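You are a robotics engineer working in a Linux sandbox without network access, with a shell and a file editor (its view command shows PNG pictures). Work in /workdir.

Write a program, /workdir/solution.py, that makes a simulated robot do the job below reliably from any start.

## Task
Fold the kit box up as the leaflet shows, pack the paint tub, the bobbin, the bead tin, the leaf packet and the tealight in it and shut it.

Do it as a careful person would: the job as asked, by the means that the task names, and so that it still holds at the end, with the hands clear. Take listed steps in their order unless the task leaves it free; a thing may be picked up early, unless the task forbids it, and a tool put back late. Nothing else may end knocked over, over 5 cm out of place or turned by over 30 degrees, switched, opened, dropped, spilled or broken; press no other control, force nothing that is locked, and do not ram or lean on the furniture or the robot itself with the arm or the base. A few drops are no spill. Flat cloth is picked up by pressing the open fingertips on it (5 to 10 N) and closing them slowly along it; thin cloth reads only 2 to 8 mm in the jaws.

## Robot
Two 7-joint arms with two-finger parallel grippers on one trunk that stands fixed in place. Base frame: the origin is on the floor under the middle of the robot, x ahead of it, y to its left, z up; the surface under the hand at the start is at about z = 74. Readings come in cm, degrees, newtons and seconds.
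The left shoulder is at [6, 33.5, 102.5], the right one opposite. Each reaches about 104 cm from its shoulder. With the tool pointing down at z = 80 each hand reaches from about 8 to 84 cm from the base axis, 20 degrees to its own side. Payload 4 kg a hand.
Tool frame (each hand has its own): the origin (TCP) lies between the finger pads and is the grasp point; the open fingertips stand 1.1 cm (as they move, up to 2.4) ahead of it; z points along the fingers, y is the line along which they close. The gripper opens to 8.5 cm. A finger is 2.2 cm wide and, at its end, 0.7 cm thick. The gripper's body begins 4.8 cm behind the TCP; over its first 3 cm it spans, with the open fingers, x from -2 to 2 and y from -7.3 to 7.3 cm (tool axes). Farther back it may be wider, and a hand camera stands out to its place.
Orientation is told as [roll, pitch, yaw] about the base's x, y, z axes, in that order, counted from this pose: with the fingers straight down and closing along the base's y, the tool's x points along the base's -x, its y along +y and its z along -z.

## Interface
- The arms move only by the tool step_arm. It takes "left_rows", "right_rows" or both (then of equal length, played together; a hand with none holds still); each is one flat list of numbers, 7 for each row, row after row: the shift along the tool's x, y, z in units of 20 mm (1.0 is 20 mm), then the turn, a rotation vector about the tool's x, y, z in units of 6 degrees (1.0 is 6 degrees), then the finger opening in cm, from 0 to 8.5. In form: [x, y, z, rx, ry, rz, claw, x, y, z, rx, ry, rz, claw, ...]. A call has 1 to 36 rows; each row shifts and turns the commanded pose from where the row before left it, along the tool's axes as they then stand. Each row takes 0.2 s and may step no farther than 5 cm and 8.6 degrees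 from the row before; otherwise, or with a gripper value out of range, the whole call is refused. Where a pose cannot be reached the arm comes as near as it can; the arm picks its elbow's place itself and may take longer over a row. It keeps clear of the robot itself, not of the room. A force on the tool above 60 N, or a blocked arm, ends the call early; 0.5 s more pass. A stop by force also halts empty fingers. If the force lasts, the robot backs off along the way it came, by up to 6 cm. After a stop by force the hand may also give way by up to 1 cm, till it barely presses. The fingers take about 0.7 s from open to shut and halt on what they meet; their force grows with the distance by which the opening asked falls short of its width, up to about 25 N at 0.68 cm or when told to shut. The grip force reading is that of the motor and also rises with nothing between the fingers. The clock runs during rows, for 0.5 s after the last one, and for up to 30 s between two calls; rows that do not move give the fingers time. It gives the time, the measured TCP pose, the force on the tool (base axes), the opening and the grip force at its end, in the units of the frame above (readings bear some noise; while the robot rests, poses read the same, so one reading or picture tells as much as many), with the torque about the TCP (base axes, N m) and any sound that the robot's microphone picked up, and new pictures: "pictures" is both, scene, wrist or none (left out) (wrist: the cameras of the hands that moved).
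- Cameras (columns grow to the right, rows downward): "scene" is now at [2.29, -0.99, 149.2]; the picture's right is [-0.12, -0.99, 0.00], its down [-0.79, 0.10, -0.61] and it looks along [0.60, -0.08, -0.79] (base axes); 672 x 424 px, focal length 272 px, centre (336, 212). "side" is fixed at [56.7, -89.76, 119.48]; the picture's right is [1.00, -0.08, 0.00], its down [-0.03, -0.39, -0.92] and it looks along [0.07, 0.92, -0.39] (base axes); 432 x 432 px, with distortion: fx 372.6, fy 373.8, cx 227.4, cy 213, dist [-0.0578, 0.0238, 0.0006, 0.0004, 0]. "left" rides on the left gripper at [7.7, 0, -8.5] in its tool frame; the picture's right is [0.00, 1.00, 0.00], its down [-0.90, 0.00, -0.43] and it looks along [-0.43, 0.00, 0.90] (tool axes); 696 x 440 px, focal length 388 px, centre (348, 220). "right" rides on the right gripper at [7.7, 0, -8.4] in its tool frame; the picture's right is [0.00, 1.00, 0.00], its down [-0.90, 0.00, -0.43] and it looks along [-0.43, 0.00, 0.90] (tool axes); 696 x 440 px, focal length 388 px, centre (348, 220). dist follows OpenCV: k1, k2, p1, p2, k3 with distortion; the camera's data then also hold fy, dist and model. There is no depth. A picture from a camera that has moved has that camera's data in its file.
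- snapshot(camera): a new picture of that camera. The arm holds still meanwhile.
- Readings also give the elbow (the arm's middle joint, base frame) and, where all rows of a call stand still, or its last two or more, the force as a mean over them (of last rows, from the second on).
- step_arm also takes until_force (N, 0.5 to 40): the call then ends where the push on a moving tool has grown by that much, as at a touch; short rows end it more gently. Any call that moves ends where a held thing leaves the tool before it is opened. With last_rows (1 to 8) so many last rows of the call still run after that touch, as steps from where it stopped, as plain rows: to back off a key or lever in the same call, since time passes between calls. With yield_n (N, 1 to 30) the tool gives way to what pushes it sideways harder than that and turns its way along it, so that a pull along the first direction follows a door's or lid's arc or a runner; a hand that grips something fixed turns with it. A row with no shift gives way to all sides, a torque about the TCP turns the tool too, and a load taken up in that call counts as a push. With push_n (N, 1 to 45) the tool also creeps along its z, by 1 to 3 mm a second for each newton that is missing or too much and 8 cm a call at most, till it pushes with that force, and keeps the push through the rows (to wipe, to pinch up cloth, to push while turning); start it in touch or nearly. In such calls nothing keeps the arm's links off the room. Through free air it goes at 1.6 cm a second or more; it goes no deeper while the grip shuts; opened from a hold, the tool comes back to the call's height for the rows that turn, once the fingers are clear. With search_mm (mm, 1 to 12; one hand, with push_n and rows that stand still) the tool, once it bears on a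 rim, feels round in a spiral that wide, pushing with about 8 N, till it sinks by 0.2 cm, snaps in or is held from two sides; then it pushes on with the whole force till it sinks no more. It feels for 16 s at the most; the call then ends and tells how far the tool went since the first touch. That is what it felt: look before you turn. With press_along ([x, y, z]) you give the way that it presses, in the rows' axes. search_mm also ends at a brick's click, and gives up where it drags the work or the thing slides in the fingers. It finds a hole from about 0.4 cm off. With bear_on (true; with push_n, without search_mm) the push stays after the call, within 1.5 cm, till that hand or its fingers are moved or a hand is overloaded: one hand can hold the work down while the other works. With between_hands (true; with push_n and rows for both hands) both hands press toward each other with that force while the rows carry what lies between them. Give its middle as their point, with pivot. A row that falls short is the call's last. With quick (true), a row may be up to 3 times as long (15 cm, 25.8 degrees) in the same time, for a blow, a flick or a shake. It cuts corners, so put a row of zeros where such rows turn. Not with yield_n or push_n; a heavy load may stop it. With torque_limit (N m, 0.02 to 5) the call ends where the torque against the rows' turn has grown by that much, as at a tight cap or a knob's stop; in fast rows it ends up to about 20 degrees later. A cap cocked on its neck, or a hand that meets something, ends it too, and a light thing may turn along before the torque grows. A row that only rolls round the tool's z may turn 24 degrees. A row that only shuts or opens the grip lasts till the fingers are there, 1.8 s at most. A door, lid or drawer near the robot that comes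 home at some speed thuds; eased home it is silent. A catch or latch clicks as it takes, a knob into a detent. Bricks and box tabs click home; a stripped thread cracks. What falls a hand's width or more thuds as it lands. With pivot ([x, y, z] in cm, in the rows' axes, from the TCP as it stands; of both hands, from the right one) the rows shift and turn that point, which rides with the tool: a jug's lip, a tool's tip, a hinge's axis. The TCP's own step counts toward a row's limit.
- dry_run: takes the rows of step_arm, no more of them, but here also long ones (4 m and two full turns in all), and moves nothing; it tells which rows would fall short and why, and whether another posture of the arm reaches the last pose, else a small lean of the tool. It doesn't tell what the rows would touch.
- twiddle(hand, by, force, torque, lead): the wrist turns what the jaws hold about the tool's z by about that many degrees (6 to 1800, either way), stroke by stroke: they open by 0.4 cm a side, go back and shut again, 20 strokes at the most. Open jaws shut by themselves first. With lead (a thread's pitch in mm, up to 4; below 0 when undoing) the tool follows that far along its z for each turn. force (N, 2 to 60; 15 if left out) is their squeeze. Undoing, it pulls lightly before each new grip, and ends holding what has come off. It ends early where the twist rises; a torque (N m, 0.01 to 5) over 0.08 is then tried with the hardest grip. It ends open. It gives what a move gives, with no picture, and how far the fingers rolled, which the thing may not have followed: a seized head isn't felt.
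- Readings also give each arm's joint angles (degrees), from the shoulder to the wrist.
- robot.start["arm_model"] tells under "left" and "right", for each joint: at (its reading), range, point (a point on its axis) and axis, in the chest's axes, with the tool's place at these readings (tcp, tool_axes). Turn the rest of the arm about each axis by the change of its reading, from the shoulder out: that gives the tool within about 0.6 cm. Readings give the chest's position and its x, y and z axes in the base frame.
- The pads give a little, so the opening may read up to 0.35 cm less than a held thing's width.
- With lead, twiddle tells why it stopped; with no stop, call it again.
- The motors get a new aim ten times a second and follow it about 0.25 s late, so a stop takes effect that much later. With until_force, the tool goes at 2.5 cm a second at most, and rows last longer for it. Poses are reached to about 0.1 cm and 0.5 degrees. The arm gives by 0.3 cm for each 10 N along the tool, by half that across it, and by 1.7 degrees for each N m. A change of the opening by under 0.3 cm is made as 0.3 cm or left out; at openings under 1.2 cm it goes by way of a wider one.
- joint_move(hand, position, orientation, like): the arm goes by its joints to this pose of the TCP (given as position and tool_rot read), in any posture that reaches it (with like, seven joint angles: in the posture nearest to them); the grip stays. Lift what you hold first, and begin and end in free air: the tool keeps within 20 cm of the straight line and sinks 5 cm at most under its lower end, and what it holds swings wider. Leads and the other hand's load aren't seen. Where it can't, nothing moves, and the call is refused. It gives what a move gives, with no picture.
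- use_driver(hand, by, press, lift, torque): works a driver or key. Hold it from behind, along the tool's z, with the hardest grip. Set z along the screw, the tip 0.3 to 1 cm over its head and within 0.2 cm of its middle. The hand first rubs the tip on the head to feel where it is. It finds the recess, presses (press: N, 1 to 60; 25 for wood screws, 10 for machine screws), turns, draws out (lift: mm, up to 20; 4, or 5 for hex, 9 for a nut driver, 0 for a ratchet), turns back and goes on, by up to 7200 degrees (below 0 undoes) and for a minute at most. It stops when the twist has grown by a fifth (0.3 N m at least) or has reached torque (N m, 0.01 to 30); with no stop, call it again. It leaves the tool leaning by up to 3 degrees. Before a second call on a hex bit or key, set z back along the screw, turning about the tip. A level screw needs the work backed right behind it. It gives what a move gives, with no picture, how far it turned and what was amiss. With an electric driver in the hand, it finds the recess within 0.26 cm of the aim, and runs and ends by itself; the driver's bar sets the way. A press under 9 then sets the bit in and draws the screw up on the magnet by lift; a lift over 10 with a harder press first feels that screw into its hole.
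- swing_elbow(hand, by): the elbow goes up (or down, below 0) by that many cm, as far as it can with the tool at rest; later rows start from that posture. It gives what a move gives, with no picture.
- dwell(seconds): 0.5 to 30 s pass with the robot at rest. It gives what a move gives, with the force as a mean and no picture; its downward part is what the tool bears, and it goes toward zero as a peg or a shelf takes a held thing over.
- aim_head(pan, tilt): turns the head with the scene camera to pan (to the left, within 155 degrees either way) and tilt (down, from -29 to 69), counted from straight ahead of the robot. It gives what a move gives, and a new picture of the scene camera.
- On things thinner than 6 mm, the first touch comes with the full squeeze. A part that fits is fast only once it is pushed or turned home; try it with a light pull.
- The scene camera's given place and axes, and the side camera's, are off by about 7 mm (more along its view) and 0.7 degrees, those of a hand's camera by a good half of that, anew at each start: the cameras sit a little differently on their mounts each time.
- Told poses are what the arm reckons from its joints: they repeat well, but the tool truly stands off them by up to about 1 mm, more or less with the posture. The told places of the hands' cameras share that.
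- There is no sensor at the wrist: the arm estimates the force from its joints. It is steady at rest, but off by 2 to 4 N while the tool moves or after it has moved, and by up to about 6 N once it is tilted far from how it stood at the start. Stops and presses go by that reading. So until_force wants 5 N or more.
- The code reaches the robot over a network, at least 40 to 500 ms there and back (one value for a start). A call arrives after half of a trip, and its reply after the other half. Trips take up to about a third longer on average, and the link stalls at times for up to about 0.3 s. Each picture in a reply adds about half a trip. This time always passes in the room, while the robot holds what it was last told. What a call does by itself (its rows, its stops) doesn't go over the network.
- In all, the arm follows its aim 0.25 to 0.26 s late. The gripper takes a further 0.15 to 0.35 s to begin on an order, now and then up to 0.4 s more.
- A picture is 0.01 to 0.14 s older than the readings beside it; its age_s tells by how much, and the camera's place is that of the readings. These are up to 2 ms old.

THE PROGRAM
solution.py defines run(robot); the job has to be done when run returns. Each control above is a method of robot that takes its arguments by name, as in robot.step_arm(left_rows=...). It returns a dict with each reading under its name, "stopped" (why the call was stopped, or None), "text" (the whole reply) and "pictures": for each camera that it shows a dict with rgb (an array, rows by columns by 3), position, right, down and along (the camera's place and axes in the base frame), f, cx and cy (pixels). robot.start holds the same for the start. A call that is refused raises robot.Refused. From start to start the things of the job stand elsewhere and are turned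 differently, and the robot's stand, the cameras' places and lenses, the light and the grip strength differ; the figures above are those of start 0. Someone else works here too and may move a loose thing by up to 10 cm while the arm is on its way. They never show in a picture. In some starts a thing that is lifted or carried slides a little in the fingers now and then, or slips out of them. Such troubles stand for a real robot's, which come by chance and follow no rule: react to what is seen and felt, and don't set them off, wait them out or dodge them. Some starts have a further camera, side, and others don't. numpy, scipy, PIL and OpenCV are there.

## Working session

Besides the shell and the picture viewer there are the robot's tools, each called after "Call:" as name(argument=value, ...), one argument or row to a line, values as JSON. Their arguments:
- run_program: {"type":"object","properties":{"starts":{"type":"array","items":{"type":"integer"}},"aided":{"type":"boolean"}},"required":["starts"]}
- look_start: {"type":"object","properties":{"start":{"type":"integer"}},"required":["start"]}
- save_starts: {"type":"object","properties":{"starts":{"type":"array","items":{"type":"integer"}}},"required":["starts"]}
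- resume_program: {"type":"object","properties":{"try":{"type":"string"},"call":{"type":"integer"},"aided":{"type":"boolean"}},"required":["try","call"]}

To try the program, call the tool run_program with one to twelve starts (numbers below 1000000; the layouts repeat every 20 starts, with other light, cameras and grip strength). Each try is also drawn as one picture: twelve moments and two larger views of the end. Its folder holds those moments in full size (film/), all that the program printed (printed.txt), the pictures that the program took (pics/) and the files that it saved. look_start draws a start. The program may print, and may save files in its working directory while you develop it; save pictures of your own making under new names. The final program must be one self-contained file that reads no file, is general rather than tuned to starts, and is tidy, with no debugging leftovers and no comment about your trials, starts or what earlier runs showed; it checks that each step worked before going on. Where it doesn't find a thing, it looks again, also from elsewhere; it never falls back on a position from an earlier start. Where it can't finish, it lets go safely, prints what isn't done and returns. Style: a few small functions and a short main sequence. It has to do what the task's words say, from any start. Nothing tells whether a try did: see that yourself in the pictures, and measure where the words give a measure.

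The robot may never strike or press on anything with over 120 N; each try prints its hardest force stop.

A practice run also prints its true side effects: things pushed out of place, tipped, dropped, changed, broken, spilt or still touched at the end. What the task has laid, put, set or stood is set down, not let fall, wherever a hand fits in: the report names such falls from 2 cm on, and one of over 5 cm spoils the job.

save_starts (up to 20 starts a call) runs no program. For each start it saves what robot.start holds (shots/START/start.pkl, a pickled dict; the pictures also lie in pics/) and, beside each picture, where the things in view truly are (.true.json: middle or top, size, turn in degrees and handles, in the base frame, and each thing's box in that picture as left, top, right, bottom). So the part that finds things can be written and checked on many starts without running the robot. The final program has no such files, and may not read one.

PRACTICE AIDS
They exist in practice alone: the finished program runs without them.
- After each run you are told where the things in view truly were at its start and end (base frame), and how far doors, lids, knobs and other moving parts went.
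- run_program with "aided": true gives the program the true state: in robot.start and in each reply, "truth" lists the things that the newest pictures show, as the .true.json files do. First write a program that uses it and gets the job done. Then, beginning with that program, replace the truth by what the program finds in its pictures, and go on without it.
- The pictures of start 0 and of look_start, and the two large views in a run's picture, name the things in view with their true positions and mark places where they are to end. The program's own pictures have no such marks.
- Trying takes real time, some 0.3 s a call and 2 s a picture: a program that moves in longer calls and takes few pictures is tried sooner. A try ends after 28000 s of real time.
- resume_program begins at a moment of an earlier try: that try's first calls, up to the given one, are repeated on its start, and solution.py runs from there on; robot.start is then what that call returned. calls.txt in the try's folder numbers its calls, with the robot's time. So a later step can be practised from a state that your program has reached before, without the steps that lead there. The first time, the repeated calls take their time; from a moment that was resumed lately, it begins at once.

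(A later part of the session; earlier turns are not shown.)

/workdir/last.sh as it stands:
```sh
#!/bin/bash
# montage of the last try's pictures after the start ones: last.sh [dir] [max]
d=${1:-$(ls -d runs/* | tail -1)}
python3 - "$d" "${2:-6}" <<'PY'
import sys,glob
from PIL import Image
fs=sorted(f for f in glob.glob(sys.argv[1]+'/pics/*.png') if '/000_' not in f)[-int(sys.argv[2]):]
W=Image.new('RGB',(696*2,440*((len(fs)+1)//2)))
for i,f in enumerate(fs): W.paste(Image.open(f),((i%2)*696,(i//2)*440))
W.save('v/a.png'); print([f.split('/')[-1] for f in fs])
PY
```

```bash
cd /workdir; cat $(ls -d runs/* | tail -1)/log.txt | sed 's/stopped in row.*//; s/[LR]BE=[-0-9]* //g'; ./last.sh "" 4
```

```text
[hold] #4 R(3.64,-2.94,0.42) e(0.1,0.1,1.2) F(-5.7,-1.8,22.5) | RS=67 RFE=72 LS=67 LFE=71 box(0.1,0.0,0.1) y0  
[table] #5 L(-16.22,0.99,0.21) e(-0.0,-0.0,0.3) F(-0.6,-0.2,5.8) g4.0 | RS=67 LFE=71 RFE=72 box(0.0,0.0,0.1) y0  
z0 -0.03
[lift] #6 L(-13.17,0.97,6.00) F(-0.9,-0.1,-1.0) g4.0 | RS=67 LFE=71 RFE=72 box(0.1,0.0,0.1) y0  
[let go] #7 L(-16.96,1.02,6.16) F(-1.1,-1.2,-0.3) g4.0 | RS=67 RFE=72 LFE=71 box(0.1,0.0,0.1) y0  
[] #8 L(-19.76,0.94,4.91) e(-0.5,-0.1,4.5) F(-0.8,-1.8,0.5) | RS=67 RFE=72 LS=67 box(0.1,0.0,0.1) y0  ["left hand out of reach, approached as far as the arm can: row 4 (row 4: the arm would meet the robot's body; short by 0.6 cm and 3.0 degrees)"]
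1.06]
left_tool_rot: [27.2, -0.1, -89.6]
left_contact_force: [-0.8, -1.8, 0.5]
left_ft_torque: [0.28, 0.0, -0.01]
left_grip_width: 0.0
left_finger_force: 22.8
left_joint angles: [94.4, 48.6, 29.8, 92.0, 7.3, 36.3, -171.1]
left_elbow: [4.2, 1.32, 130.0]
left hand out of reach, approached as far as the arm can: row 4 (row 4: the arm would meet the robot's body; short by 0.6 cm and 3.0 degrees)
right_position: [56.83, -22.06, 76.58]
right_tool_rot: [-25.6, -6.7, -178.4]
right_contact_force: [-1.3, -1.3, 20.8]
right_ft_torque: [0.07, 0.08, 0.37]
right_grip_width: 0.0
right_finger_force: 22.5
right_joint angles: [5.7, 53.5, 14.4, 85.6, -43.1, 60.1, 32.3]
right_elbow: [39.81, -30.2, 127.39]
left joints allow a turn about the tool's z of: [360.0, 0.0]
chest position: [-0.05, -0.01, 102.46]
chest axes: [[1.0, 0.0, 0.0005], [0.0, 1.0, -0.0001], [-0.0005, 0.0001, 1.0]]
head pan, tilt: [-6.3, 55.5]
[up60] #9 L(-12.52,1.06,11.62) e(-0.2,0.1,4.1) F(-1.5,-1.7,0.4) | RS=67 RFE=72 LFE=71 box(0.1,0.0,0.1) y0  
t: 142.5
left_position: [39.18, -17.05, 87.78]
left_tool_rot: [27.0, 0.0, -89.7]
left_contact_force: [-1.5, -1.7, 0.4]
left_ft_torque: [0.23, -0.07, 0.01]
left_grip_width: 0.0
left_finger_force: 22.8
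left_joint angles: [89.4, 45.6, 36.3, 84.7, -1.0, 43.8, -154.6]
left_elbow: [6.98, 2.7, 131.59]
right_position: [56.83, -22.05, 76.58]
right_tool_rot: [-25.6, -6.7, -178.4]
right_contact_force: [-1.4, -1.3, 20.7]
right_ft_torque: [0.08, 0.09, 0.36]
right_grip_width: 0.0
right_finger_force: 22.3
right_joint angles: [5.7, 53.5, 14.4, 85.7, -43.1, 60.1, 32.3]
right_elbow: [39.81, -30.2, 127.39]
left joints allow a turn about the tool's z of: [360.0, -20.0]
chest position: [-0.04, -0.01, 102.46]
chest axes: [[1.0, 0.0, 0.0005], [0.0, 1.0, -0.0001], [-0.0005, 0.0001, 1.0]]
head pan, tilt: [-6.3, 55.5]
[up90] #10 L(-7.94,0.95,12.57) e(-0.1,-0.1,3.9) F(-1.9,-0.9,0.3) | RS=67 RFE=72 LFE=71 LS=67 box(0.2,0.1,0.1) y0  
t: 144.8
left_position: [43.76, -17.16, 88.73]
left_tool_rot: [27.0, 0.0, -89.7]
left_contact_force: [-1.9, -0.9, 0.3]
left_ft_torque: [0.12, -0.16, -0.07]
left_grip_width: 0.0
left_finger_force: 23.1
left_joint angles: [83.5, 46.7, 35.1, 79.6, -1.8, 45.6, -150.0]
left_elbow: [10.19, 2.41, 131.1]
right_position: [56.84, -22.05, 76.58]
right_tool_rot: [-25.6, -6.7, -178.4]
right_contact_force: [-1.2, -1.1, 20.6]
right_ft_torque: [0.06, 0.09, 0.34]
right_grip_width: 0.0
right_finger_force: 22.3
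right_joint angles: [5.7, 53.5, 14.4, 85.7, -43.1, 60.1, 32.3]
right_elbow: [39.81, -30.2, 127.39]
left joints allow a turn about the tool's z of: [360.0, -60.0]
chest position: [-0.04, -0.01, 102.46]
chest axes: [[1.0, 0.0, 0.0005], [0.0, 1.0, -0.0001], [-0.0005, 0.0001, 1.0]]
head pan, tilt: [-6.3, 55.5]
[roll15] #11 L(-7.56,1.05,12.07) e(-0.1,0.0,3.9) F(-2.4,-2.0,0.9) g1.24 | RS=67 RFE=72 LFE=71 LS=67 box(0.2,0.1,0.1) y0  
t: 146.7
left_position: [44.12, -17.06, 88.25]
left_tool_rot: [27.2, 0.0, -89.7]
left_contact_force: [-2.4, -2.0, 0.9]
left_ft_torque: [0.23, -0.22, 0.09]
left_grip_width: 1.24
left_finger_force: 0.1
left_joint angles: [83.1, 47.1, 35.0, 79.8, -1.9, 44.7, -149.9]
left_elbow: [10.41, 2.2, 130.8]
right_position: [56.84, -22.05, 76.58]
right_tool_rot: [-25.6, -6.7, -178.4]
right_contact_force: [-1.0, -1.0, 20.4]
right_ft_torque: [0.06, 0.08, 0.35]
right_grip_width: 0.0
right_finger_force: 22.2
right_joint angles: [5.7, 53.5, 14.4, 85.7, -43.1, 60.1, 32.3]
right_elbow: [39.81, -30.2, 127.39]
left joints allow a turn about the tool's z of: [360.0, -60.0]
chest position: [-0.04, -0.01, 102.46]
chest axes: [[1.0, 0.0, 0.0004], [0.0, 1.0, -0.0001], [-0.0004, 0.0001, 1.0]]
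head pan, tilt: [-6.3, 55.5]
[roll30] #12 L(-7.20,1.05,11.47) e(-0.1,0.0,3.8) F(-2.4,-1.7,1.5) g2.6 | RS=67 RFE=72 LFE=71 box(0.2,0.1,0.1) y0  
t: 148.1
left_position: [44.5, -17.06, 87.6]
left_tool_rot: [27.2, 0.0, -89.7]
left_contact_force: [-2.4, -1.7, 1.5]
left_ft_torque: [0.31, -0.09, 0.04]
left_grip_width: 2.6
left_finger_force: 0.1
left_joint angles: [82.6, 47.8, 34.8, 79.7, -2.1, 44.1, -149.7]
left_elbow: [10.68, 1.9, 130.49]
right_position: [56.84, -22.05, 76.58]
right_tool_rot: [-25.6, -6.7, -178.4]
right_contact_force: [-1.1, -1.0, 20.4]
right_ft_torque: [0.07, 0.07, 0.34]
right_grip_width: 0.0
right_finger_force: 22.2
right_joint angles: [5.7, 53.5, 14.4, 85.7, -43.1, 60.1, 32.3]
right_elbow: [39.81, -30.2, 127.39]
left joints allow a turn about the tool's z of: [360.0, -60.0]
chest position: [-0.04, -0.01, 102.46]
chest axes: [[1.0, 0.0, 0.0005], [0.0, 1.0, -0.0001], [-0.0005, 0.0001, 1.0]]
head pan, tilt: [-6.3, 55.5]
[roll45] #13 L(-6.89,1.06,10.64) e(-0.1,0.1,3.8) F(-1.6,-1.9,0.3) g3.88 | RS=67 LFE=71 RFE=72 box(0.2,0.1,0.1) y0  
t: 149.5
left_position: [44.87, -17.05, 86.67]
left_tool_rot: [27.2, 0.0, -89.7]
left_contact_force: [-1.6, -1.9, 0.3]
left_ft_torque: [0.34, -0.11, 0.02]
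left_grip_width: 3.88
left_finger_force: 0.1
left_joint angles: [82.1, 48.8, 34.6, 79.8, -2.4, 43.0, -149.6]
left_elbow: [10.99, 1.51, 129.92]
right_position: [56.85, -22.05, 76.58]
right_tool_rot: [-25.6, -6.7, -178.4]
right_contact_force: [-1.2, -1.0, 20.5]
right_ft_torque: [0.08, 0.07, 0.34]
right_grip_width: 0.0
right_finger_force: 22.6
right_joint angles: [5.7, 53.5, 14.4, 85.7, -43.1, 60.1, 32.3]
right_elbow: [39.81, -30.2, 127.39]
left joints allow a turn about the tool's z of: [360.0, -60.0]
chest position: [-0.04, -0.01, 102.46]
chest axes: [[1.0, 0.0, 0.0005], [0.0, 1.0, -0.0001], [-0.0005, 0.0001, 1.0]]
head pan, tilt: [-6.3, 55.5]
[roll60] #14 L(-6.47,1.00,9.93) e(-0.2,-0.0,3.9) F(-1.5,-1.6,0.5) g4.28 | RS=67 LFE=71 RFE=72 box(0.2,0.1,0.1) y0  
t: 150.9
left_position: [45.31, -17.11, 85.91]
left_tool_rot: [27.3, 0.0, -89.7]
left_contact_force: [-1.5, -1.6, 0.5]
left_ft_torque: [0.28, -0.21, 0.04]
left_grip_width: 4.28
left_finger_force: 0.0
left_joint angles: [81.5, 49.6, 34.3, 79.7, -2.7, 42.2, -149.3]
left_elbow: [11.41, 1.2, 129.52]
right_position: [56.85, -22.04, 76.58]
right_tool_rot: [-25.6, -6.7, -178.4]
right_contact_force: [-1.1, -1.0, 20.5]
right_ft_torque: [0.07, 0.06, 0.35]
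right_grip_width: 0.0
right_finger_force: 22.1
right_joint angles: [5.7, 53.5, 14.4, 85.7, -43.2, 60.1, 32.3]
right_elbow: [39.81, -30.2, 127.39]
left joints allow a turn about the tool's z of: [360.0, -60.0]
chest position: [-0.04, -0.01, 102.46]
chest axes: [[1.0, 0.0, 0.0005], [0.0, 1.0, -0.0001], [-0.0005, 0.0001, 1.0]]
head pan, tilt: [-6.3, 55.5]
[roll75] #15 L(-6.20,0.98,9.28) e(-0.3,-0.0,3.8) F(0.8,-1.4,0.0) g4.6 | RS=67 LFE=71 RFE=72 box(0.2,0.1,0.1) y0  
t: 152.8
left_position: [45.78, -17.12, 85.3]
left_tool_rot: [22.1, -0.1, -89.7]
left_contact_force: [0.8, -1.4, 0.0]
left_ft_torque: [0.21, 0.05, -0.03]
left_grip_width: 4.6
left_finger_force: 0.0
left_joint angles: [76.1, 49.8, 30.2, 75.8, -5.5, 46.5, -145.0]
left_elbow: [14.4, 1.7, 129.41]
right_position: [56.85, -22.04, 76.58]
right_tool_rot: [-25.6, -6.7, -178.4]
right_contact_force: [-1.0, -0.8, 20.4]
right_ft_torque: [0.07, 0.06, 0.35]
right_grip_width: 0.0
right_finger_force: 22.6
right_joint angles: [5.7, 53.5, 14.4, 85.7, -43.2, 60.1, 32.3]
right_elbow: [39.81, -30.2, 127.39]
left joints allow a turn about the tool's z of: [360.0, -60.0]
chest position: [-0.04, -0.01, 102.46]
chest axes: [[1.0, 0.0, 0.0004], [0.0, 1.0, -0.0001], [-0.0004, 0.0001, 1.0]]
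head pan, tilt: [-6.3, 55.5]
[roll90] #16 L(-6.00,1.02,8.55) e(-0.3,0.0,3.8) F(-1.7,-0.4,0.6) g4.6 | RS=67 LFE=71 RFE=72 box(0.2,0.1,0.1) y0  
t: 154.2
left_position: [46.16, -17.08, 84.63]
left_tool_rot: [17.1, 0.0, -89.9]
left_contact_force: [-1.7, -0.4, 0.6]
left_ft_torque: [0.17, -0.21, -0.06]
left_grip_width: 4.6
left_finger_force: 0.0
left_joint angles: [71.3, 50.7, 26.6, 71.8, -8.1, 50.9, -141.0]
left_elbow: [17.1, 2.19, 128.9]
right_position: [56.85, -22.04, 76.58]
right_tool_rot: [-25.6, -6.7, -178.4]
right_contact_force: [-1.1, -1.0, 20.4]
right_ft_torque: [0.06, 0.06, 0.34]
right_grip_width: 0.0
right_finger_force: 22.7
right_joint angles: [5.7, 53.5, 14.4, 85.7, -43.2, 60.1, 32.3]
right_elbow: [39.81, -30.2, 127.39]
left joints allow a turn about the tool's z of: [360.0, -60.0]
chest position: [-0.04, -0.01, 102.46]
chest axes: [[1.0, 0.0, 0.0005], [0.0, 1.0, -0.0001], [-0.0005, 0.0001, 1.0]]
head pan, tilt: [-6.3, 55.5]
[roll105] #17 L(-5.83,1.03,7.89) e(-0.2,0.0,3.8) F(-0.9,-0.9,1.0) g4.08 | RS=67 LFE=71 RFE=72 box(0.2,0.1,0.1) y0  
t: 156.0
left_position: [46.5, -17.06, 84.09]
left_tool_rot: [12.0, -0.3, -89.9]
left_contact_force: [-0.9, -0.9, 1.0]
left_ft_torque: [0.12, -0.19, 0.02]
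left_grip_width: 4.08
left_finger_force: 0.2
left_joint angles: [66.6, 52.0, 23.4, 67.6, -10.8, 55.6, -137.5]
left_elbow: [19.81, 2.6, 128.19]
right_position: [56.86, -22.04, 76.58]
right_tool_rot: [-25.6, -6.7, -178.4]
right_contact_force: [-1.0, -0.9, 20.4]
right_ft_torque: [0.07, 0.07, 0.36]
right_grip_width: 0.0
right_finger_force: 22.7
right_joint angles: [5.7, 53.5, 14.4, 85.7, -43.2, 60.1, 32.3]
right_elbow: [39.81, -30.2, 127.39]
left joints allow a turn about the tool's z of: [350.0, -60.0]
chest position: [-0.04, -0.01, 102.46]
chest axes: [[1.0, 0.0, 0.0005], [0.0, 1.0, -0.0001], [-0.0005, 0.0001, 1.0]]
head pan, tilt: [-6.3, 55.5]
[roll120] #18 L(-5.91,1.02,7.14) e(-0.3,0.0,3.8) F(-1.5,-1.0,0.5) g3.64 | RS=67 LFE=71 RFE=72 box(0.2,0.1,0.1) y0  
t: 157.4
left_position: [46.6, -17.07, 83.43]
left_tool_rot: [7.2, -0.2, -90.0]
left_contact_force: [-1.5, -1.0, 0.5]
left_ft_torque: [0.04, -0.23, 0.02]
left_grip_width: 3.64
left_finger_force: 0.0
left_joint angles: [62.9, 54.0, 20.9, 62.9, -13.0, 60.9, -135.0]
left_elbow: [22.1, 2.88, 126.99]
right_position: [56.86, -22.04, 76.58]
right_tool_rot: [-25.6, -6.7, -178.4]
right_contact_force: [-1.0, -0.8, 20.1]
right_ft_torque: [0.08, 0.04, 0.36]
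right_grip_width: 0.0
right_finger_force: 23.1
right_joint angles: [5.7, 53.5, 14.4, 85.7, -43.2, 60.1, 32.3]
right_elbow: [39.81, -30.2, 127.39]
left joints allow a turn about the tool's z of: [350.0, -60.0]
chest position: [-0.04, -0.01, 102.46]
chest axes: [[1.0, 0.0, 0.0004], [0.0, 1.0, -0.0001], [-0.0004, 0.0001, 1.0]]
head pan, tilt: [-6.3, 55.5]
[roll135] #19 L(-6.17,0.97,6.54) e(-0.4,-0.0,3.8) F(1.0,-0.9,0.0) g3.16 | RS=67 LFE=71 RFE=72 box(0.2,0.1,0.1) y0  
t: 158.8
left_position: [46.54, -17.13, 82.89]
left_tool_rot: [2.2, 0.1, -89.9]
left_contact_force: [1.0, -0.9, 0.0]
left_ft_torque: [0.14, 0.04, 0.04]
left_grip_width: 3.16
left_finger_force: 0.1
left_joint angles: [59.5, 56.4, 18.8, 57.6, -15.1, 66.8, -133.3]
left_elbow: [24.29, 3.01, 125.58]
right_position: [56.86, -22.04, 76.58]
right_tool_rot: [-25.6, -6.7, -178.4]
right_contact_force: [-0.8, -0.7, 20.1]
right_ft_torque: [0.07, 0.08, 0.34]
right_grip_width: 0.0
right_finger_force: 22.5
right_joint angles: [5.7, 53.5, 14.4, 85.7, -43.2, 60.1, 32.3]
right_elbow: [39.81, -30.2, 127.39]
left joints allow a turn about the tool's z of: [340.0, -50.0]
chest position: [-0.04, -0.01, 102.46]
chest axes: [[1.0, 0.0, 0.0004], [0.0, 1.0, -0.0001], [-0.0004, 0.0001, 1.0]]
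head pan, tilt: [-6.3, 55.5]
[roll150] #20 L(-6.52,1.04,5.97) e(-0.4,0.0,3.8) F(-0.1,-0.3,0.8) g2.56 | RS=67 LFE=71 RFE=72 box(0.2,0.1,0.1) y0  
t: 160.2
left_position: [46.4, -17.06, 82.37]
left_tool_rot: [-2.9, 0.0, -89.9]
left_contact_force: [-0.1, -0.3, 0.8]
left_ft_torque: [0.08, -0.07, -0.02]
left_grip_width: 2.56
left_finger_force: 0.1
left_joint angles: [56.2, 58.9, 16.7, 52.6, -17.2, 72.4, -131.6]
left_elbow: [26.61, 3.29, 124.01]
right_position: [56.86, -22.04, 76.58]
right_tool_rot: [-25.6, -6.7, -178.4]
right_contact_force: [-0.7, -0.8, 19.9]
right_ft_torque: [0.09, 0.06, 0.34]
right_grip_width: 0.0
right_finger_force: 21.9
right_joint angles: [5.7, 53.5, 14.4, 85.7, -43.2, 60.0, 32.3]
right_elbow: [39.81, -30.2, 127.39]
left joints allow a turn about the tool's z of: [340.0, -50.0]
chest position: [-0.04, -0.01, 102.46]
chest axes: [[1.0, 0.0, 0.0004], [0.0, 1.0, -0.0001], [-0.0004, 0.0001, 1.0]]
head pan, tilt: [-6.3, 55.5]
[roll165] #21 L(-6.91,1.00,5.43) e(-0.4,0.0,3.8) F(-0.3,0.3,0.9) g1.8 | RS=67 LFE=71 RFE=72 box(0.2,0.1,0.1) y0  
t: 161.6
left_position: [46.01, -17.1, 81.87]
left_tool_rot: [-2.8, -0.1, -89.9]
left_contact_force: [-0.3, 0.3, 0.9]
left_ft_torque: [0.05, -0.14, 0.02]
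left_grip_width: 1.8
left_finger_force: 0.1
left_joint angles: [56.6, 58.9, 16.7, 53.7, -17.3, 71.3, -131.7]
left_elbow: [26.3, 3.19, 124.09]
right_position: [56.86, -22.03, 76.58]
right_tool_rot: [-25.6, -6.7, -178.4]
right_contact_force: [-0.9, -0.8, 20.3]
right_ft_torque: [0.08, 0.06, 0.33]
right_grip_width: 0.0
right_finger_force: 22.3
right_joint angles: [5.7, 53.5, 14.4, 85.7, -43.2, 60.1, 32.3]
right_elbow: [39.81, -30.2, 127.39]
left joints allow a turn about the tool's z of: [340.0, -50.0]
chest position: [-0.04, -0.01, 102.46]
chest axes: [[1.0, 0.0, 0.0004], [0.0, 1.0, -0.0001], [-0.0004, 0.0001, 1.0]]
head pan, tilt: [-6.3, 55.5]
[roll180] #22 L(-7.28,0.97,5.14) e(-0.4,-0.0,3.8) F(0.3,-0.2,0.4) g1.0 | RS=67 LFE=71 RFE=72 box(0.2,0.1,0.1) y0  
t: 163.0
left_position: [45.64, -17.13, 81.59]
left_tool_rot: [-2.7, -0.1, -89.9]
left_contact_force: [0.3, -0.2, 0.4]
left_ft_torque: [0.17, -0.08, 0.13]
left_grip_width: 1.0
left_finger_force: 0.0
left_joint angles: [57.1, 58.6, 16.6, 54.8, -17.3, 70.4, -131.9]
left_elbow: [26.1, 3.09, 124.2]
right_position: [56.87, -22.03, 76.58]
right_tool_rot: [-25.6, -6.7, -178.4]
right_contact_force: [-0.7, -0.6, 20.2]
right_ft_torque: [0.07, 0.07, 0.36]
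right_grip_width: 0.0
right_finger_force: 22.3
right_joint angles: [5.7, 53.5, 14.4, 85.7, -43.2, 60.1, 32.3]
right_elbow: [39.81, -30.2, 127.39]
left joints allow a turn about the tool's z of: [340.0, -50.0]
chest position: [-0.04, -0.01, 102.46]
chest axes: [[1.0, 0.0, 0.0004], [0.0, 1.0, -0.0001], [-0.0004, 0.0001, 1.0]]
head pan, tilt: [-6.3, 55.5]
[pinch] #23 L(-7.30,0.98,5.20) e(-0.4,-0.0,3.8) F(0.4,-0.3,0.3) | RS=67 LFE=71 RFE=72 box(0.2,0.1,0.1) y0  
t: 164.8
left_position: [45.61, -17.12, 81.62]
left_tool_rot: [-2.7, -0.1, -89.9]
left_contact_force: [0.4, -0.3, 0.3]
left_mean force: [0.28, -0.31, 0.3]
left_ft_torque: [0.17, -0.09, 0.14]
left_grip_width: 0.0
left_finger_force: 21.8
left_joint angles: [57.1, 58.6, 16.6, 54.9, -17.3, 70.3, -131.9]
left_elbow: [26.01, 3.09, 124.29]
right_position: [56.87, -22.03, 76.58]
right_tool_rot: [-25.6, -6.7, -178.4]
right_contact_force: [-0.8, -0.6, 20.2]
right_mean force: [-0.72, -0.67, 20.25]
right_ft_torque: [0.07, 0.07, 0.34]
right_grip_width: 0.0
right_finger_force: 22.7
right_joint angles: [5.7, 53.5, 14.4, 85.7, -43.2, 60.0, 32.3]
right_elbow: [39.81, -30.2, 127.39]
left joints allow a turn about the tool's z of: [340.0, -50.0]
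chest position: [-0.04, -0.01, 102.46]
chest axes: [[1.0, 0.0, 0.0004], [0.0, 1.0, -0.0001], [-0.0004, 0.0001, 1.0]]
head pan, tilt: [-6.3, 55.5]
[open] #24 L(-7.35,0.98,5.20) e(-0.5,-0.0,3.8) F(-0.1,-0.5,0.5) g3.0 | RS=67 LFE=71 RFE=72 box(0.2,0.1,0.1) y0  
t: 166.9
left_position: [45.56, -17.12, 81.57]
left_tool_rot: [-2.7, -0.1, -89.9]
left_contact_force: [-0.1, -0.5, 0.5]
left_mean force: [0.01, -0.39, 0.41]
left_ft_torque: [0.19, -0.15, 0.15]
left_grip_width: 3.0
left_finger_force: 0.2
left_joint angles: [57.1, 58.6, 16.6, 55.1, -17.3, 70.1, -131.9]
left_elbow: [26.01, 3.09, 124.29]
right_position: [56.87, -22.03, 76.58]
right_tool_rot: [-25.6, -6.7, -178.4]
right_contact_force: [-0.7, -0.6, 20.2]
right_mean force: [-0.67, -0.61, 20.19]
right_ft_torque: [0.07, 0.08, 0.35]
right_grip_width: 0.0
right_finger_force: 23.6
right_joint angles: [5.7, 53.5, 14.4, 85.7, -43.2, 60.0, 32.3]
right_elbow: [39.81, -30.2, 127.39]
left joints allow a turn about the tool's z of: [340.0, -50.0]
chest position: [-0.04, -0.01, 102.46]
chest axes: [[1.0, 0.0, 0.0004], [0.0, 1.0, -0.0001], [-0.0004, 0.0001, 1.0]]
head pan, tilt: [-6.3, 55.5]
[] #25 L(-6.58,1.11,18.80) e(0.3,0.1,3.8) F(0.5,-0.7,-0.2) g3.0 | RS=67 RFE=72 LS=67 LFE=71 box(0.2,0.1,0.1) y0  
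t: 168.7
left_position: [46.33, -16.99, 95.17]
left_tool_rot: [-2.6, -0.1, -89.8]
left_contact_force: [0.5, -0.7, -0.2]
left_ft_torque: [0.19, -0.06, 0.02]
left_grip_width: 3.0
left_finger_force: 0.0
left_joint angles: [55.4, 53.4, 17.7, 40.1, -16.1, 89.7, -134.3]
left_elbow: [25.71, 5.39, 127.38]
right_position: [56.87, -22.03, 76.58]
right_tool_rot: [-25.6, -6.7, -178.4]
right_contact_force: [-0.5, -0.5, 20.1]
right_ft_torque: [0.08, 0.07, 0.35]
right_grip_width: 0.0
right_finger_force: 22.3
right_joint angles: [5.7, 53.5, 14.4, 85.7, -43.2, 60.0, 32.3]
right_elbow: [39.81, -30.2, 127.39]
left joints allow a turn about the tool's z of: [330.0, -40.0]
chest position: [-0.04, -0.01, 102.46]
chest axes: [[1.0, 0.0, 0.0004], [0.0, 1.0, -0.0001], [-0.0004, 0.0001, 1.0]]
head pan, tilt: [-6.3, 55.5]
[snap] #25 | RS=67 RFE=72 LS=67 LFE=71 box(0.2,0.1,0.1) y0  
['078_left.png', '078_scene.png', '079_right.png', '080_side.png']
```

```bash
cd /workdir; ls; cat xlib.py; cat prim.py; cat e7.py; cat e8.py; cat mk.sh last.sh
```

```text
__pycache__
e1.py
e2.py
e3.py
e4.py
e5.py
e6.py
e7.py
e8.py
last.sh
lib0.py
mk.sh
ortho.py
pics
prim.py
runs
shots
solution.py
start0
v
xlib.py
import numpy as np, cv2
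from scipy.spatial.transform import Rotation as Rot, Slerp
np.set_printoptions(precision=2,suppress=True,linewidth=200)
def log(*a):
    with open('log.txt','a') as f: print(*a,file=f)
R0=np.diag([-1.,1,-1])
def rpy(r=0,p=0,y=0): return Rot.from_euler('xyz',[r,p,y],degrees=True).as_matrix()@R0
def to_rpy(R): return Rot.from_matrix(R@R0).as_euler('xyz',degrees=True)
def ori(yaw=0,lx=0,ly=0):
    """tool turned by yaw about its own axis, then its body leaned toward +x by lx, +y by ly degrees"""
    return Rot.from_rotvec([-ly,lx,0],degrees=True).as_matrix()@rpy(0,0,yaw)
def tipz(w): return 1.1+np.sqrt(5.749**2-(w/2-0.55)**2)-4.4
def sd(a): return np.sin(np.radians(a))
def cd(a): return np.cos(np.radians(a))
SHORT={'left side':'LS','right side':'RS','left front ear':'LFE','right front ear':'RFE','left back ear':'LBE','right back ear':'RBE','front wall':'FW','wall top':'WT','inner wall':'IW','back wall':'BW','lid':'LID','left lid wing':'LW','right lid wing':'RW','lid flap':'FL'}
class Arm:
    def __init__(s,name,o):
        s.n=name; s.sync(o); s.g=o[name+'_grip_width']; s.g=8.5 if s.g>8.3 else (0 if s.g<0.2 else s.g)
    def sync(s,o):
        s.p=np.array(o[s.n+'_position']); s.R=rpy(*o[s.n+'_tool_rot'])
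    def row(s,p,R,g):
        r=list(s.R.T@(p-s.p)/2)+list(Rot.from_matrix(s.R.T@R).as_rotvec(degrees=True)/6)+[g]
        s.p,s.R,s.g=np.array(p),R,g
        return [float(x) for x in r]
    def plan(s,wps,v,w):
        p,R,g=s.p,s.R,s.g; out=[]
        for wp in wps:
            q,Q,h=wp[:3]; vv=wp[3] if len(wp)>3 else v
            rv=Rot.from_matrix(R.T@Q).as_rotvec()
            n=max(1,int(np.ceil(max(np.linalg.norm(q-p)/vv,np.degrees(np.linalg.norm(rv))/w)-1e-6)))
            off=np.array([0,0,tipz(h)]); a=p+R@off; b=q+Q@off
            for i in range(1,n+1):
                Ri=R@Rot.from_rotvec(rv*i/n).as_matrix()
                out.append((a+(b-a)*i/n-Ri@off,Ri,h))
            p,R,g=q,Q,h
        return out
class X:
    def __init__(s,robot,org=None):
        s.r=robot; s.o=robot.start; s.L=Arm('left',s.o); s.R=Arm('right',s.o)
        s.n=0; s.T={}; s.note(s.o)
        s.org=np.array(org if org is not None else s.T['kit box']['centre'][:2]+[74.0]); s.B=np.eye(3)
    def note(s,o):
        for t in o.get('truth',[]) if isinstance(o.get('truth',[]),list) else o['truth']['things']: s.T[t['name']]=t
    def rebase(s):
        b=s.T['kit box']; s.org=np.array(b['centre'][:2]+[74.0]); s.B=Rot.from_euler('z',b['yaw']+90,degrees=True).as_matrix()
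    def tip(s,x,y,z,R,g=0,v=None,off=(0,0,0)):
        R=s.B@R
        p=s.org+s.B@np.array([x,y,z])-R@(np.array([0,0,tipz(g)])+np.array(off))
        return (p,R,g) if v is None else (p,R,g,v)
    def state(s,tag='',hands='lr'):
        o=s.o; t=o.get('truth',[])
        a=' '.join(f"{SHORT[q['name'][8:]]}={q['now']:.0f}" for q in t if 'now' in q and abs(q['now'])>0.4)
        f=lambda v,n=2:','.join(f'{c:.{n}f}' for c in v)
        b=''.join(f"box({f(np.array(q['centre'])-s.org,1)}) y{q['yaw']+90:.0f}"+(f" tilt{q['tilt']}" if q['tilt'] else '') for q in t if q['name']=='kit box')
        h=''
        for A in (s.L,s.R):
            if A.n[0] not in hands: continue
            R=rpy(*o[A.n+'_tool_rot']); p=np.array(o[A.n+'_position']); g=o[A.n+'_grip_width']
            e=np.linalg.norm(p-A.p)
            h+=f" {A.n[0].upper()}({f(s.B.T@(p+R@[0,0,tipz(g)]-s.org))})"+(f" e({f(p-A.p,1)})" if e>0.25 else '')+f" F({f(o[A.n+'_contact_force'],1)})"+(f" g{g}" if g>0.01 else '')
        ex=[l[:260] for l in o['text'].split('\n') if not l.startswith(('t:','left_','right_','chest','head','truth','right joints','left joints','stopped'))]
        log(f"[{tag}] #{s.n}{h} | {a} {b} {(o['stopped'] or '')[:70]} {ex or ''}")
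    def go(s,L=None,R=None,v=3.0,w=7.5,tag='',pics=None,quiet=False,**k):
        pl={A:A.plan(wp if isinstance(wp,list) else [wp],v,w) for A,wp in ((s.L,L),(s.R,R)) if wp is not None}
        n=max(len(p) for p in pl.values())
        for i in range(0,n,36):
            rows={A.n+'_rows':sum((A.row(*p[min(j,len(p)-1)]) for j in range(i,min(n,i+36))),[]) for A,p in pl.items()}
            kk=dict(k)
            if pics and i+36>=n: kk['pictures']=pics
            s.o=s.r.step_arm(**rows,**kk); s.n+=1; s.note(s.o)
            if s.o['stopped']: break
        off=max(np.linalg.norm(np.array(s.o[A.n+'_position'])-A.p) for A in pl)
        if not quiet or off>0.5 or s.o['stopped']: s.state(tag,''.join(A.n[0] for A in pl))
        if off>1.6: log(s.o['text'][-900:])
        if s.o['stopped']:
            for A in (s.L,s.R): A.sync(s.o)
        return s.o
    def snap(s,*cams,tag='snap'):
        for c in cams:
            o=s.r.snapshot(camera=c); s.note(o)
        if 'left_position' in o: s.o=o
        else: s.o=dict(s.o,truth=o.get('truth',[]))
        s.state(tag,''); return o
    def wait(s,t=0.5,tag='wait'):
        s.o=s.r.dwell(seconds=t); s.n+=1; s.note(s.o); s.state(tag)
def lean(yaw,n,a): return ori(yaw,a*n[0],a*n[1])
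def arm(x,h): return x.L if h=='L' else x.R
def up(x,h,z=14):
    A=arm(x,h); p=A.p.copy(); t=p+A.R@[0,0,tipz(A.g)]; p[2]+=max(0,74+z-t[2]); return (p,A.R,A.g)
def spin(x,h,yaw):
    """turn about the vertical to the given unwrapped yaw"""
    A=arm(x,h); y0=getattr(A,'yaw',0); n=int(abs(yaw-y0)//60)+1
    if yaw==y0: return []
    t=A.p+A.R@[0,0,tipz(A.g)]; A.yaw=yaw; out=[]
    for i in range(1,n+1):
        R=A.R@Rot.from_euler('z',-(yaw-y0)*i/n,degrees=True).as_matrix()
        out.append((A.p,R,A.g))
    return out
def turn(x,h,yaw):
    w=spin(x,h,yaw)
    if w: x.go(**{h:w},w=22,quiet=True)
def hold(x,h,px,py,R):
    x.go(**{h:[up(x,h,9),x.tip(px,py,9,R),x.tip(px,py,1,R),x.tip(px,py,-0.8,R,0,0.4)]},tag='hold')
def lift(x,h,yaw,H,n,Lp,upto=50,g=4,tilt=7,bite=0.55):
    H=np.array(H,float); n=np.array(n,float); R=lean(yaw,n,tilt); off=(0,np.sign(R[:2,1]@n)*g/2,0)
    P=lambda r,z,v=None:x.tip(*(H+n*r),z,R,g,v,off)
    o=x.go(**{h:[up(x,h,9),P(Lp+0.8,9),P(Lp+0.8,0.6),P(Lp+0.8,-0.35,0.3)]},tag='table')
    z0=o[arm(x,h).n+'_position'][2]-P(0,0)[0][2]; log('z0',round(z0,2))
    x.go(**{h:[P(Lp+0.8,z0),P(Lp+0.1,z0-0.05)]+[P((Lp-bite)*cd(a),z0-0.05+(Lp-0.25)*sd(a)) for a in range(0,upto+1,5)]},v=0.3,tag='lift')
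    x.go(**{h:[P(Lp*cd(upto)+1,Lp*sd(upto)),P(Lp+1.5,Lp*sd(upto))]},v=1,tag='let go')
def fold(x,h,yaw,H,n,Lp,upto,tilt=30,back=1.3):
    H=np.array(H,float); n=np.array(n,float); R=lean(yaw,n,tilt); off=(0,-np.sign(R[:2,1]@n)*0.7,0)
    Q=lambda r,z,v=None:x.tip(*(H+n*r),z,R,0,v,off); k=90-tilt
    def C(a):
        if a<k: return Q(Lp*cd(a)-back*cd(k),max(0.7,0.125+Lp*sd(a)-back*sd(k)))
        return Q((Lp-back)*cd(a),0.125+(Lp-back)*sd(a))
    x.go(**{h:[Q(Lp+2,5),Q(Lp+2,5),Q(Lp+1,0.8)]},v=1.5,quiet=True)
    x.go(**{h:[C(a) for a in np.linspace(20,upto,23)]+[C(upto)]*3},v=0.5,tag='fold')
    x.go(**{h:[C(a) for a in np.linspace(upto,70,7)]+[Q(Lp*0.7+1,Lp+2)]},v=1,tag='release')
def ear(x,h,yaw,s,e,side=72,upto=140,r=4.2,hh=1.3):
    a=np.array([0,s*cd(side),sd(side)]); m=np.array([0,-s*sd(side),cd(side)]); H=np.array([e*6.85,s*9.65,0.125]); ex=np.array([e,0,0])
    R=ori(yaw,0,s*(90-side))
    def C(f,d=0,v=None):
        nn=np.array(ex*sd(f)-m*cd(f)); w=0.125+1.1*abs(nn@R[:,0])+0.8*abs(nn@R[:,1])
        return x.tip(*(H+a*(hh+d)+r*(ex*cd(f)+m*sd(f))+nn*w),R,0,v)
    x.go(**{h:[up(x,h,8),C(-20,6),C(-20,0.5)]},quiet=True)
    x.go(**{h:[C(f) for f in np.linspace(-5,upto,16)]},v=1,tag='ear')
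    x.go(**{h:[C(f) for f in np.linspace(upto,70,6)]+[C(65,6)]},v=2,tag='release')
def run(robot):
    x=X(robot); T=x.tip
    x.go(L=T(0,8,12,ori(0,0,25)),R=T(0,-18,12,ori()),quiet=True,pics='both')
    hold(x,'L',0,4,ori(0,0,25)); x.rebase()
    lift(x,'R',0,(0,-9.65),(0,-1),4.85); fold(x,'R',0,(0,-9.65),(0,-1),4.85,142)
    x.go(L=[up(x,'L',9),T(0,14,9,ori(0,0,7))],quiet=True)
    hold(x,'R',0,-3.5,ori(0,0,-25)); x.rebase()
    lift(x,'L',0,(0,9.65),(0,1),4.85); fold(x,'L',0,(0,9.65),(0,1),4.85,142)
    x.rebase()
    ear(x,'L',0,1,-1); ear(x,'L',0,1,1)
    x.go(R=[up(x,'R',9),T(0,-14,9,ori(0,0,-18))],quiet=True)
    hold(x,'L',0,3.5,ori(0,0,25)); x.rebase()
    ear(x,'R',0,-1,-1); ear(x,'R',0,-1,1)
    x.go(R=up(x,'R',20),L=up(x,'L',20),pics='both'); x.snap('side')
def roll_pose(x,psi,yaw,r=3.3):
    lam=np.interp(psi,[60,150],[30,0]); R=lean(yaw,(-1,0),lam); sg=np.sign(R[0,1])
    c2=np.array([-7.15,4.975])+0.75*np.array([sd(psi/2),cd(psi/2)])
    c=c2+r*np.array([sd(psi),cd(psi)])+0.475*np.array([-cd(psi),sd(psi)])
    ey=np.array([cd(lam),sd(lam)]); ez=np.array([sd(lam),-cd(lam)])
    tip=c-0.35*ey+0.35*ez
    g=(tip[0]+7.275+np.interp(psi,[75,120],[0.6,0]))/cd(lam)
    g=float(np.interp(psi,[0,50],[0,4.3])) if psi<75 else float(g)
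    return x.tip(tip[0],1,tip[1],R,g,None,(0,sg*g/2,0))
def run(robot):
    x=X(robot); T=x.tip; x.rebase()
    x.go(R=T(2,-10,20,ori(0,0,-20)),L=T(-10,10,20,ori()),quiet=True)
    turn(x,'R',-180); turn(x,'L',270)
    hold(x,'R',3.5,-3,ori(-180,8,-25)); x.rebase()
    lift(x,'L',270,(-7.15,1),(-1,0),10.25,upto=35,bite=0.45)
    H=np.array([-7.15,1]); n=np.array([-1,0]); Lp=10.4; back=1.4; k=60
    R=lean(270,n,30); off=(0,-np.sign(R[:2,1]@n)*0.7,0)
    Q=lambda r,z,v=None:x.tip(*(H+n*r),z,R,0,v,off)
    def C(a):
        if a<k: return Q(Lp*cd(a)-back*cd(k),max(0.7,0.125+Lp*sd(a)-back*sd(k)))
        return Q((Lp-back)*cd(a),0.125+(Lp-back)*sd(a))
    x.go(L=[Q(Lp+2,5),Q(Lp+2,5),Q(Lp+1,0.8)],v=1.5,quiet=True)
    x.go(L=[C(a) for a in np.arange(10,61,5)],v=1,tag='up60')
    x.go(L=[C(a) for a in np.arange(60,91,5)],v=1,tag='up90')
    for p in range(15,181,15):
        x.go(L=[roll_pose(x,q,270) for q in (p-10,p-5,p)],v=0.4,tag=f'roll{p}',pics='scene' if p==90 else None)
    x.go(L=[(x.L.p,x.L.R,0)]*3,tag='pinch')
    x.go(L=[(x.L.p,x.L.R,3)]*3,tag='open')
    x.go(L=up(x,'L',15),pics='both'); x.snap('right','side')
#!/bin/bash
cat xlib.py "$@" > solution.py; python3 -m py_compile solution.py
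#!/bin/bash
# montage of the last try's pictures after the start ones: last.sh [dir] [max]
d=${1:-$(ls -d runs/* | tail -1)}
python3 - "$d" "${2:-6}" <<'PY'
import sys,glob
from PIL import Image
fs=sorted(f for f in glob.glob(sys.argv[1]+'/pics/*.png') if '/000_' not in f)[-int(sys.argv[2]):]
W=Image.new('RGB',(696*2,440*((len(fs)+1)//2)))
for i,f in enumerate(fs): W.paste(Image.open(f),((i%2)*696,(i//2)*440))
W.save('v/a.png'); print([f.split('/')[-1] for f in fs])
PY
```

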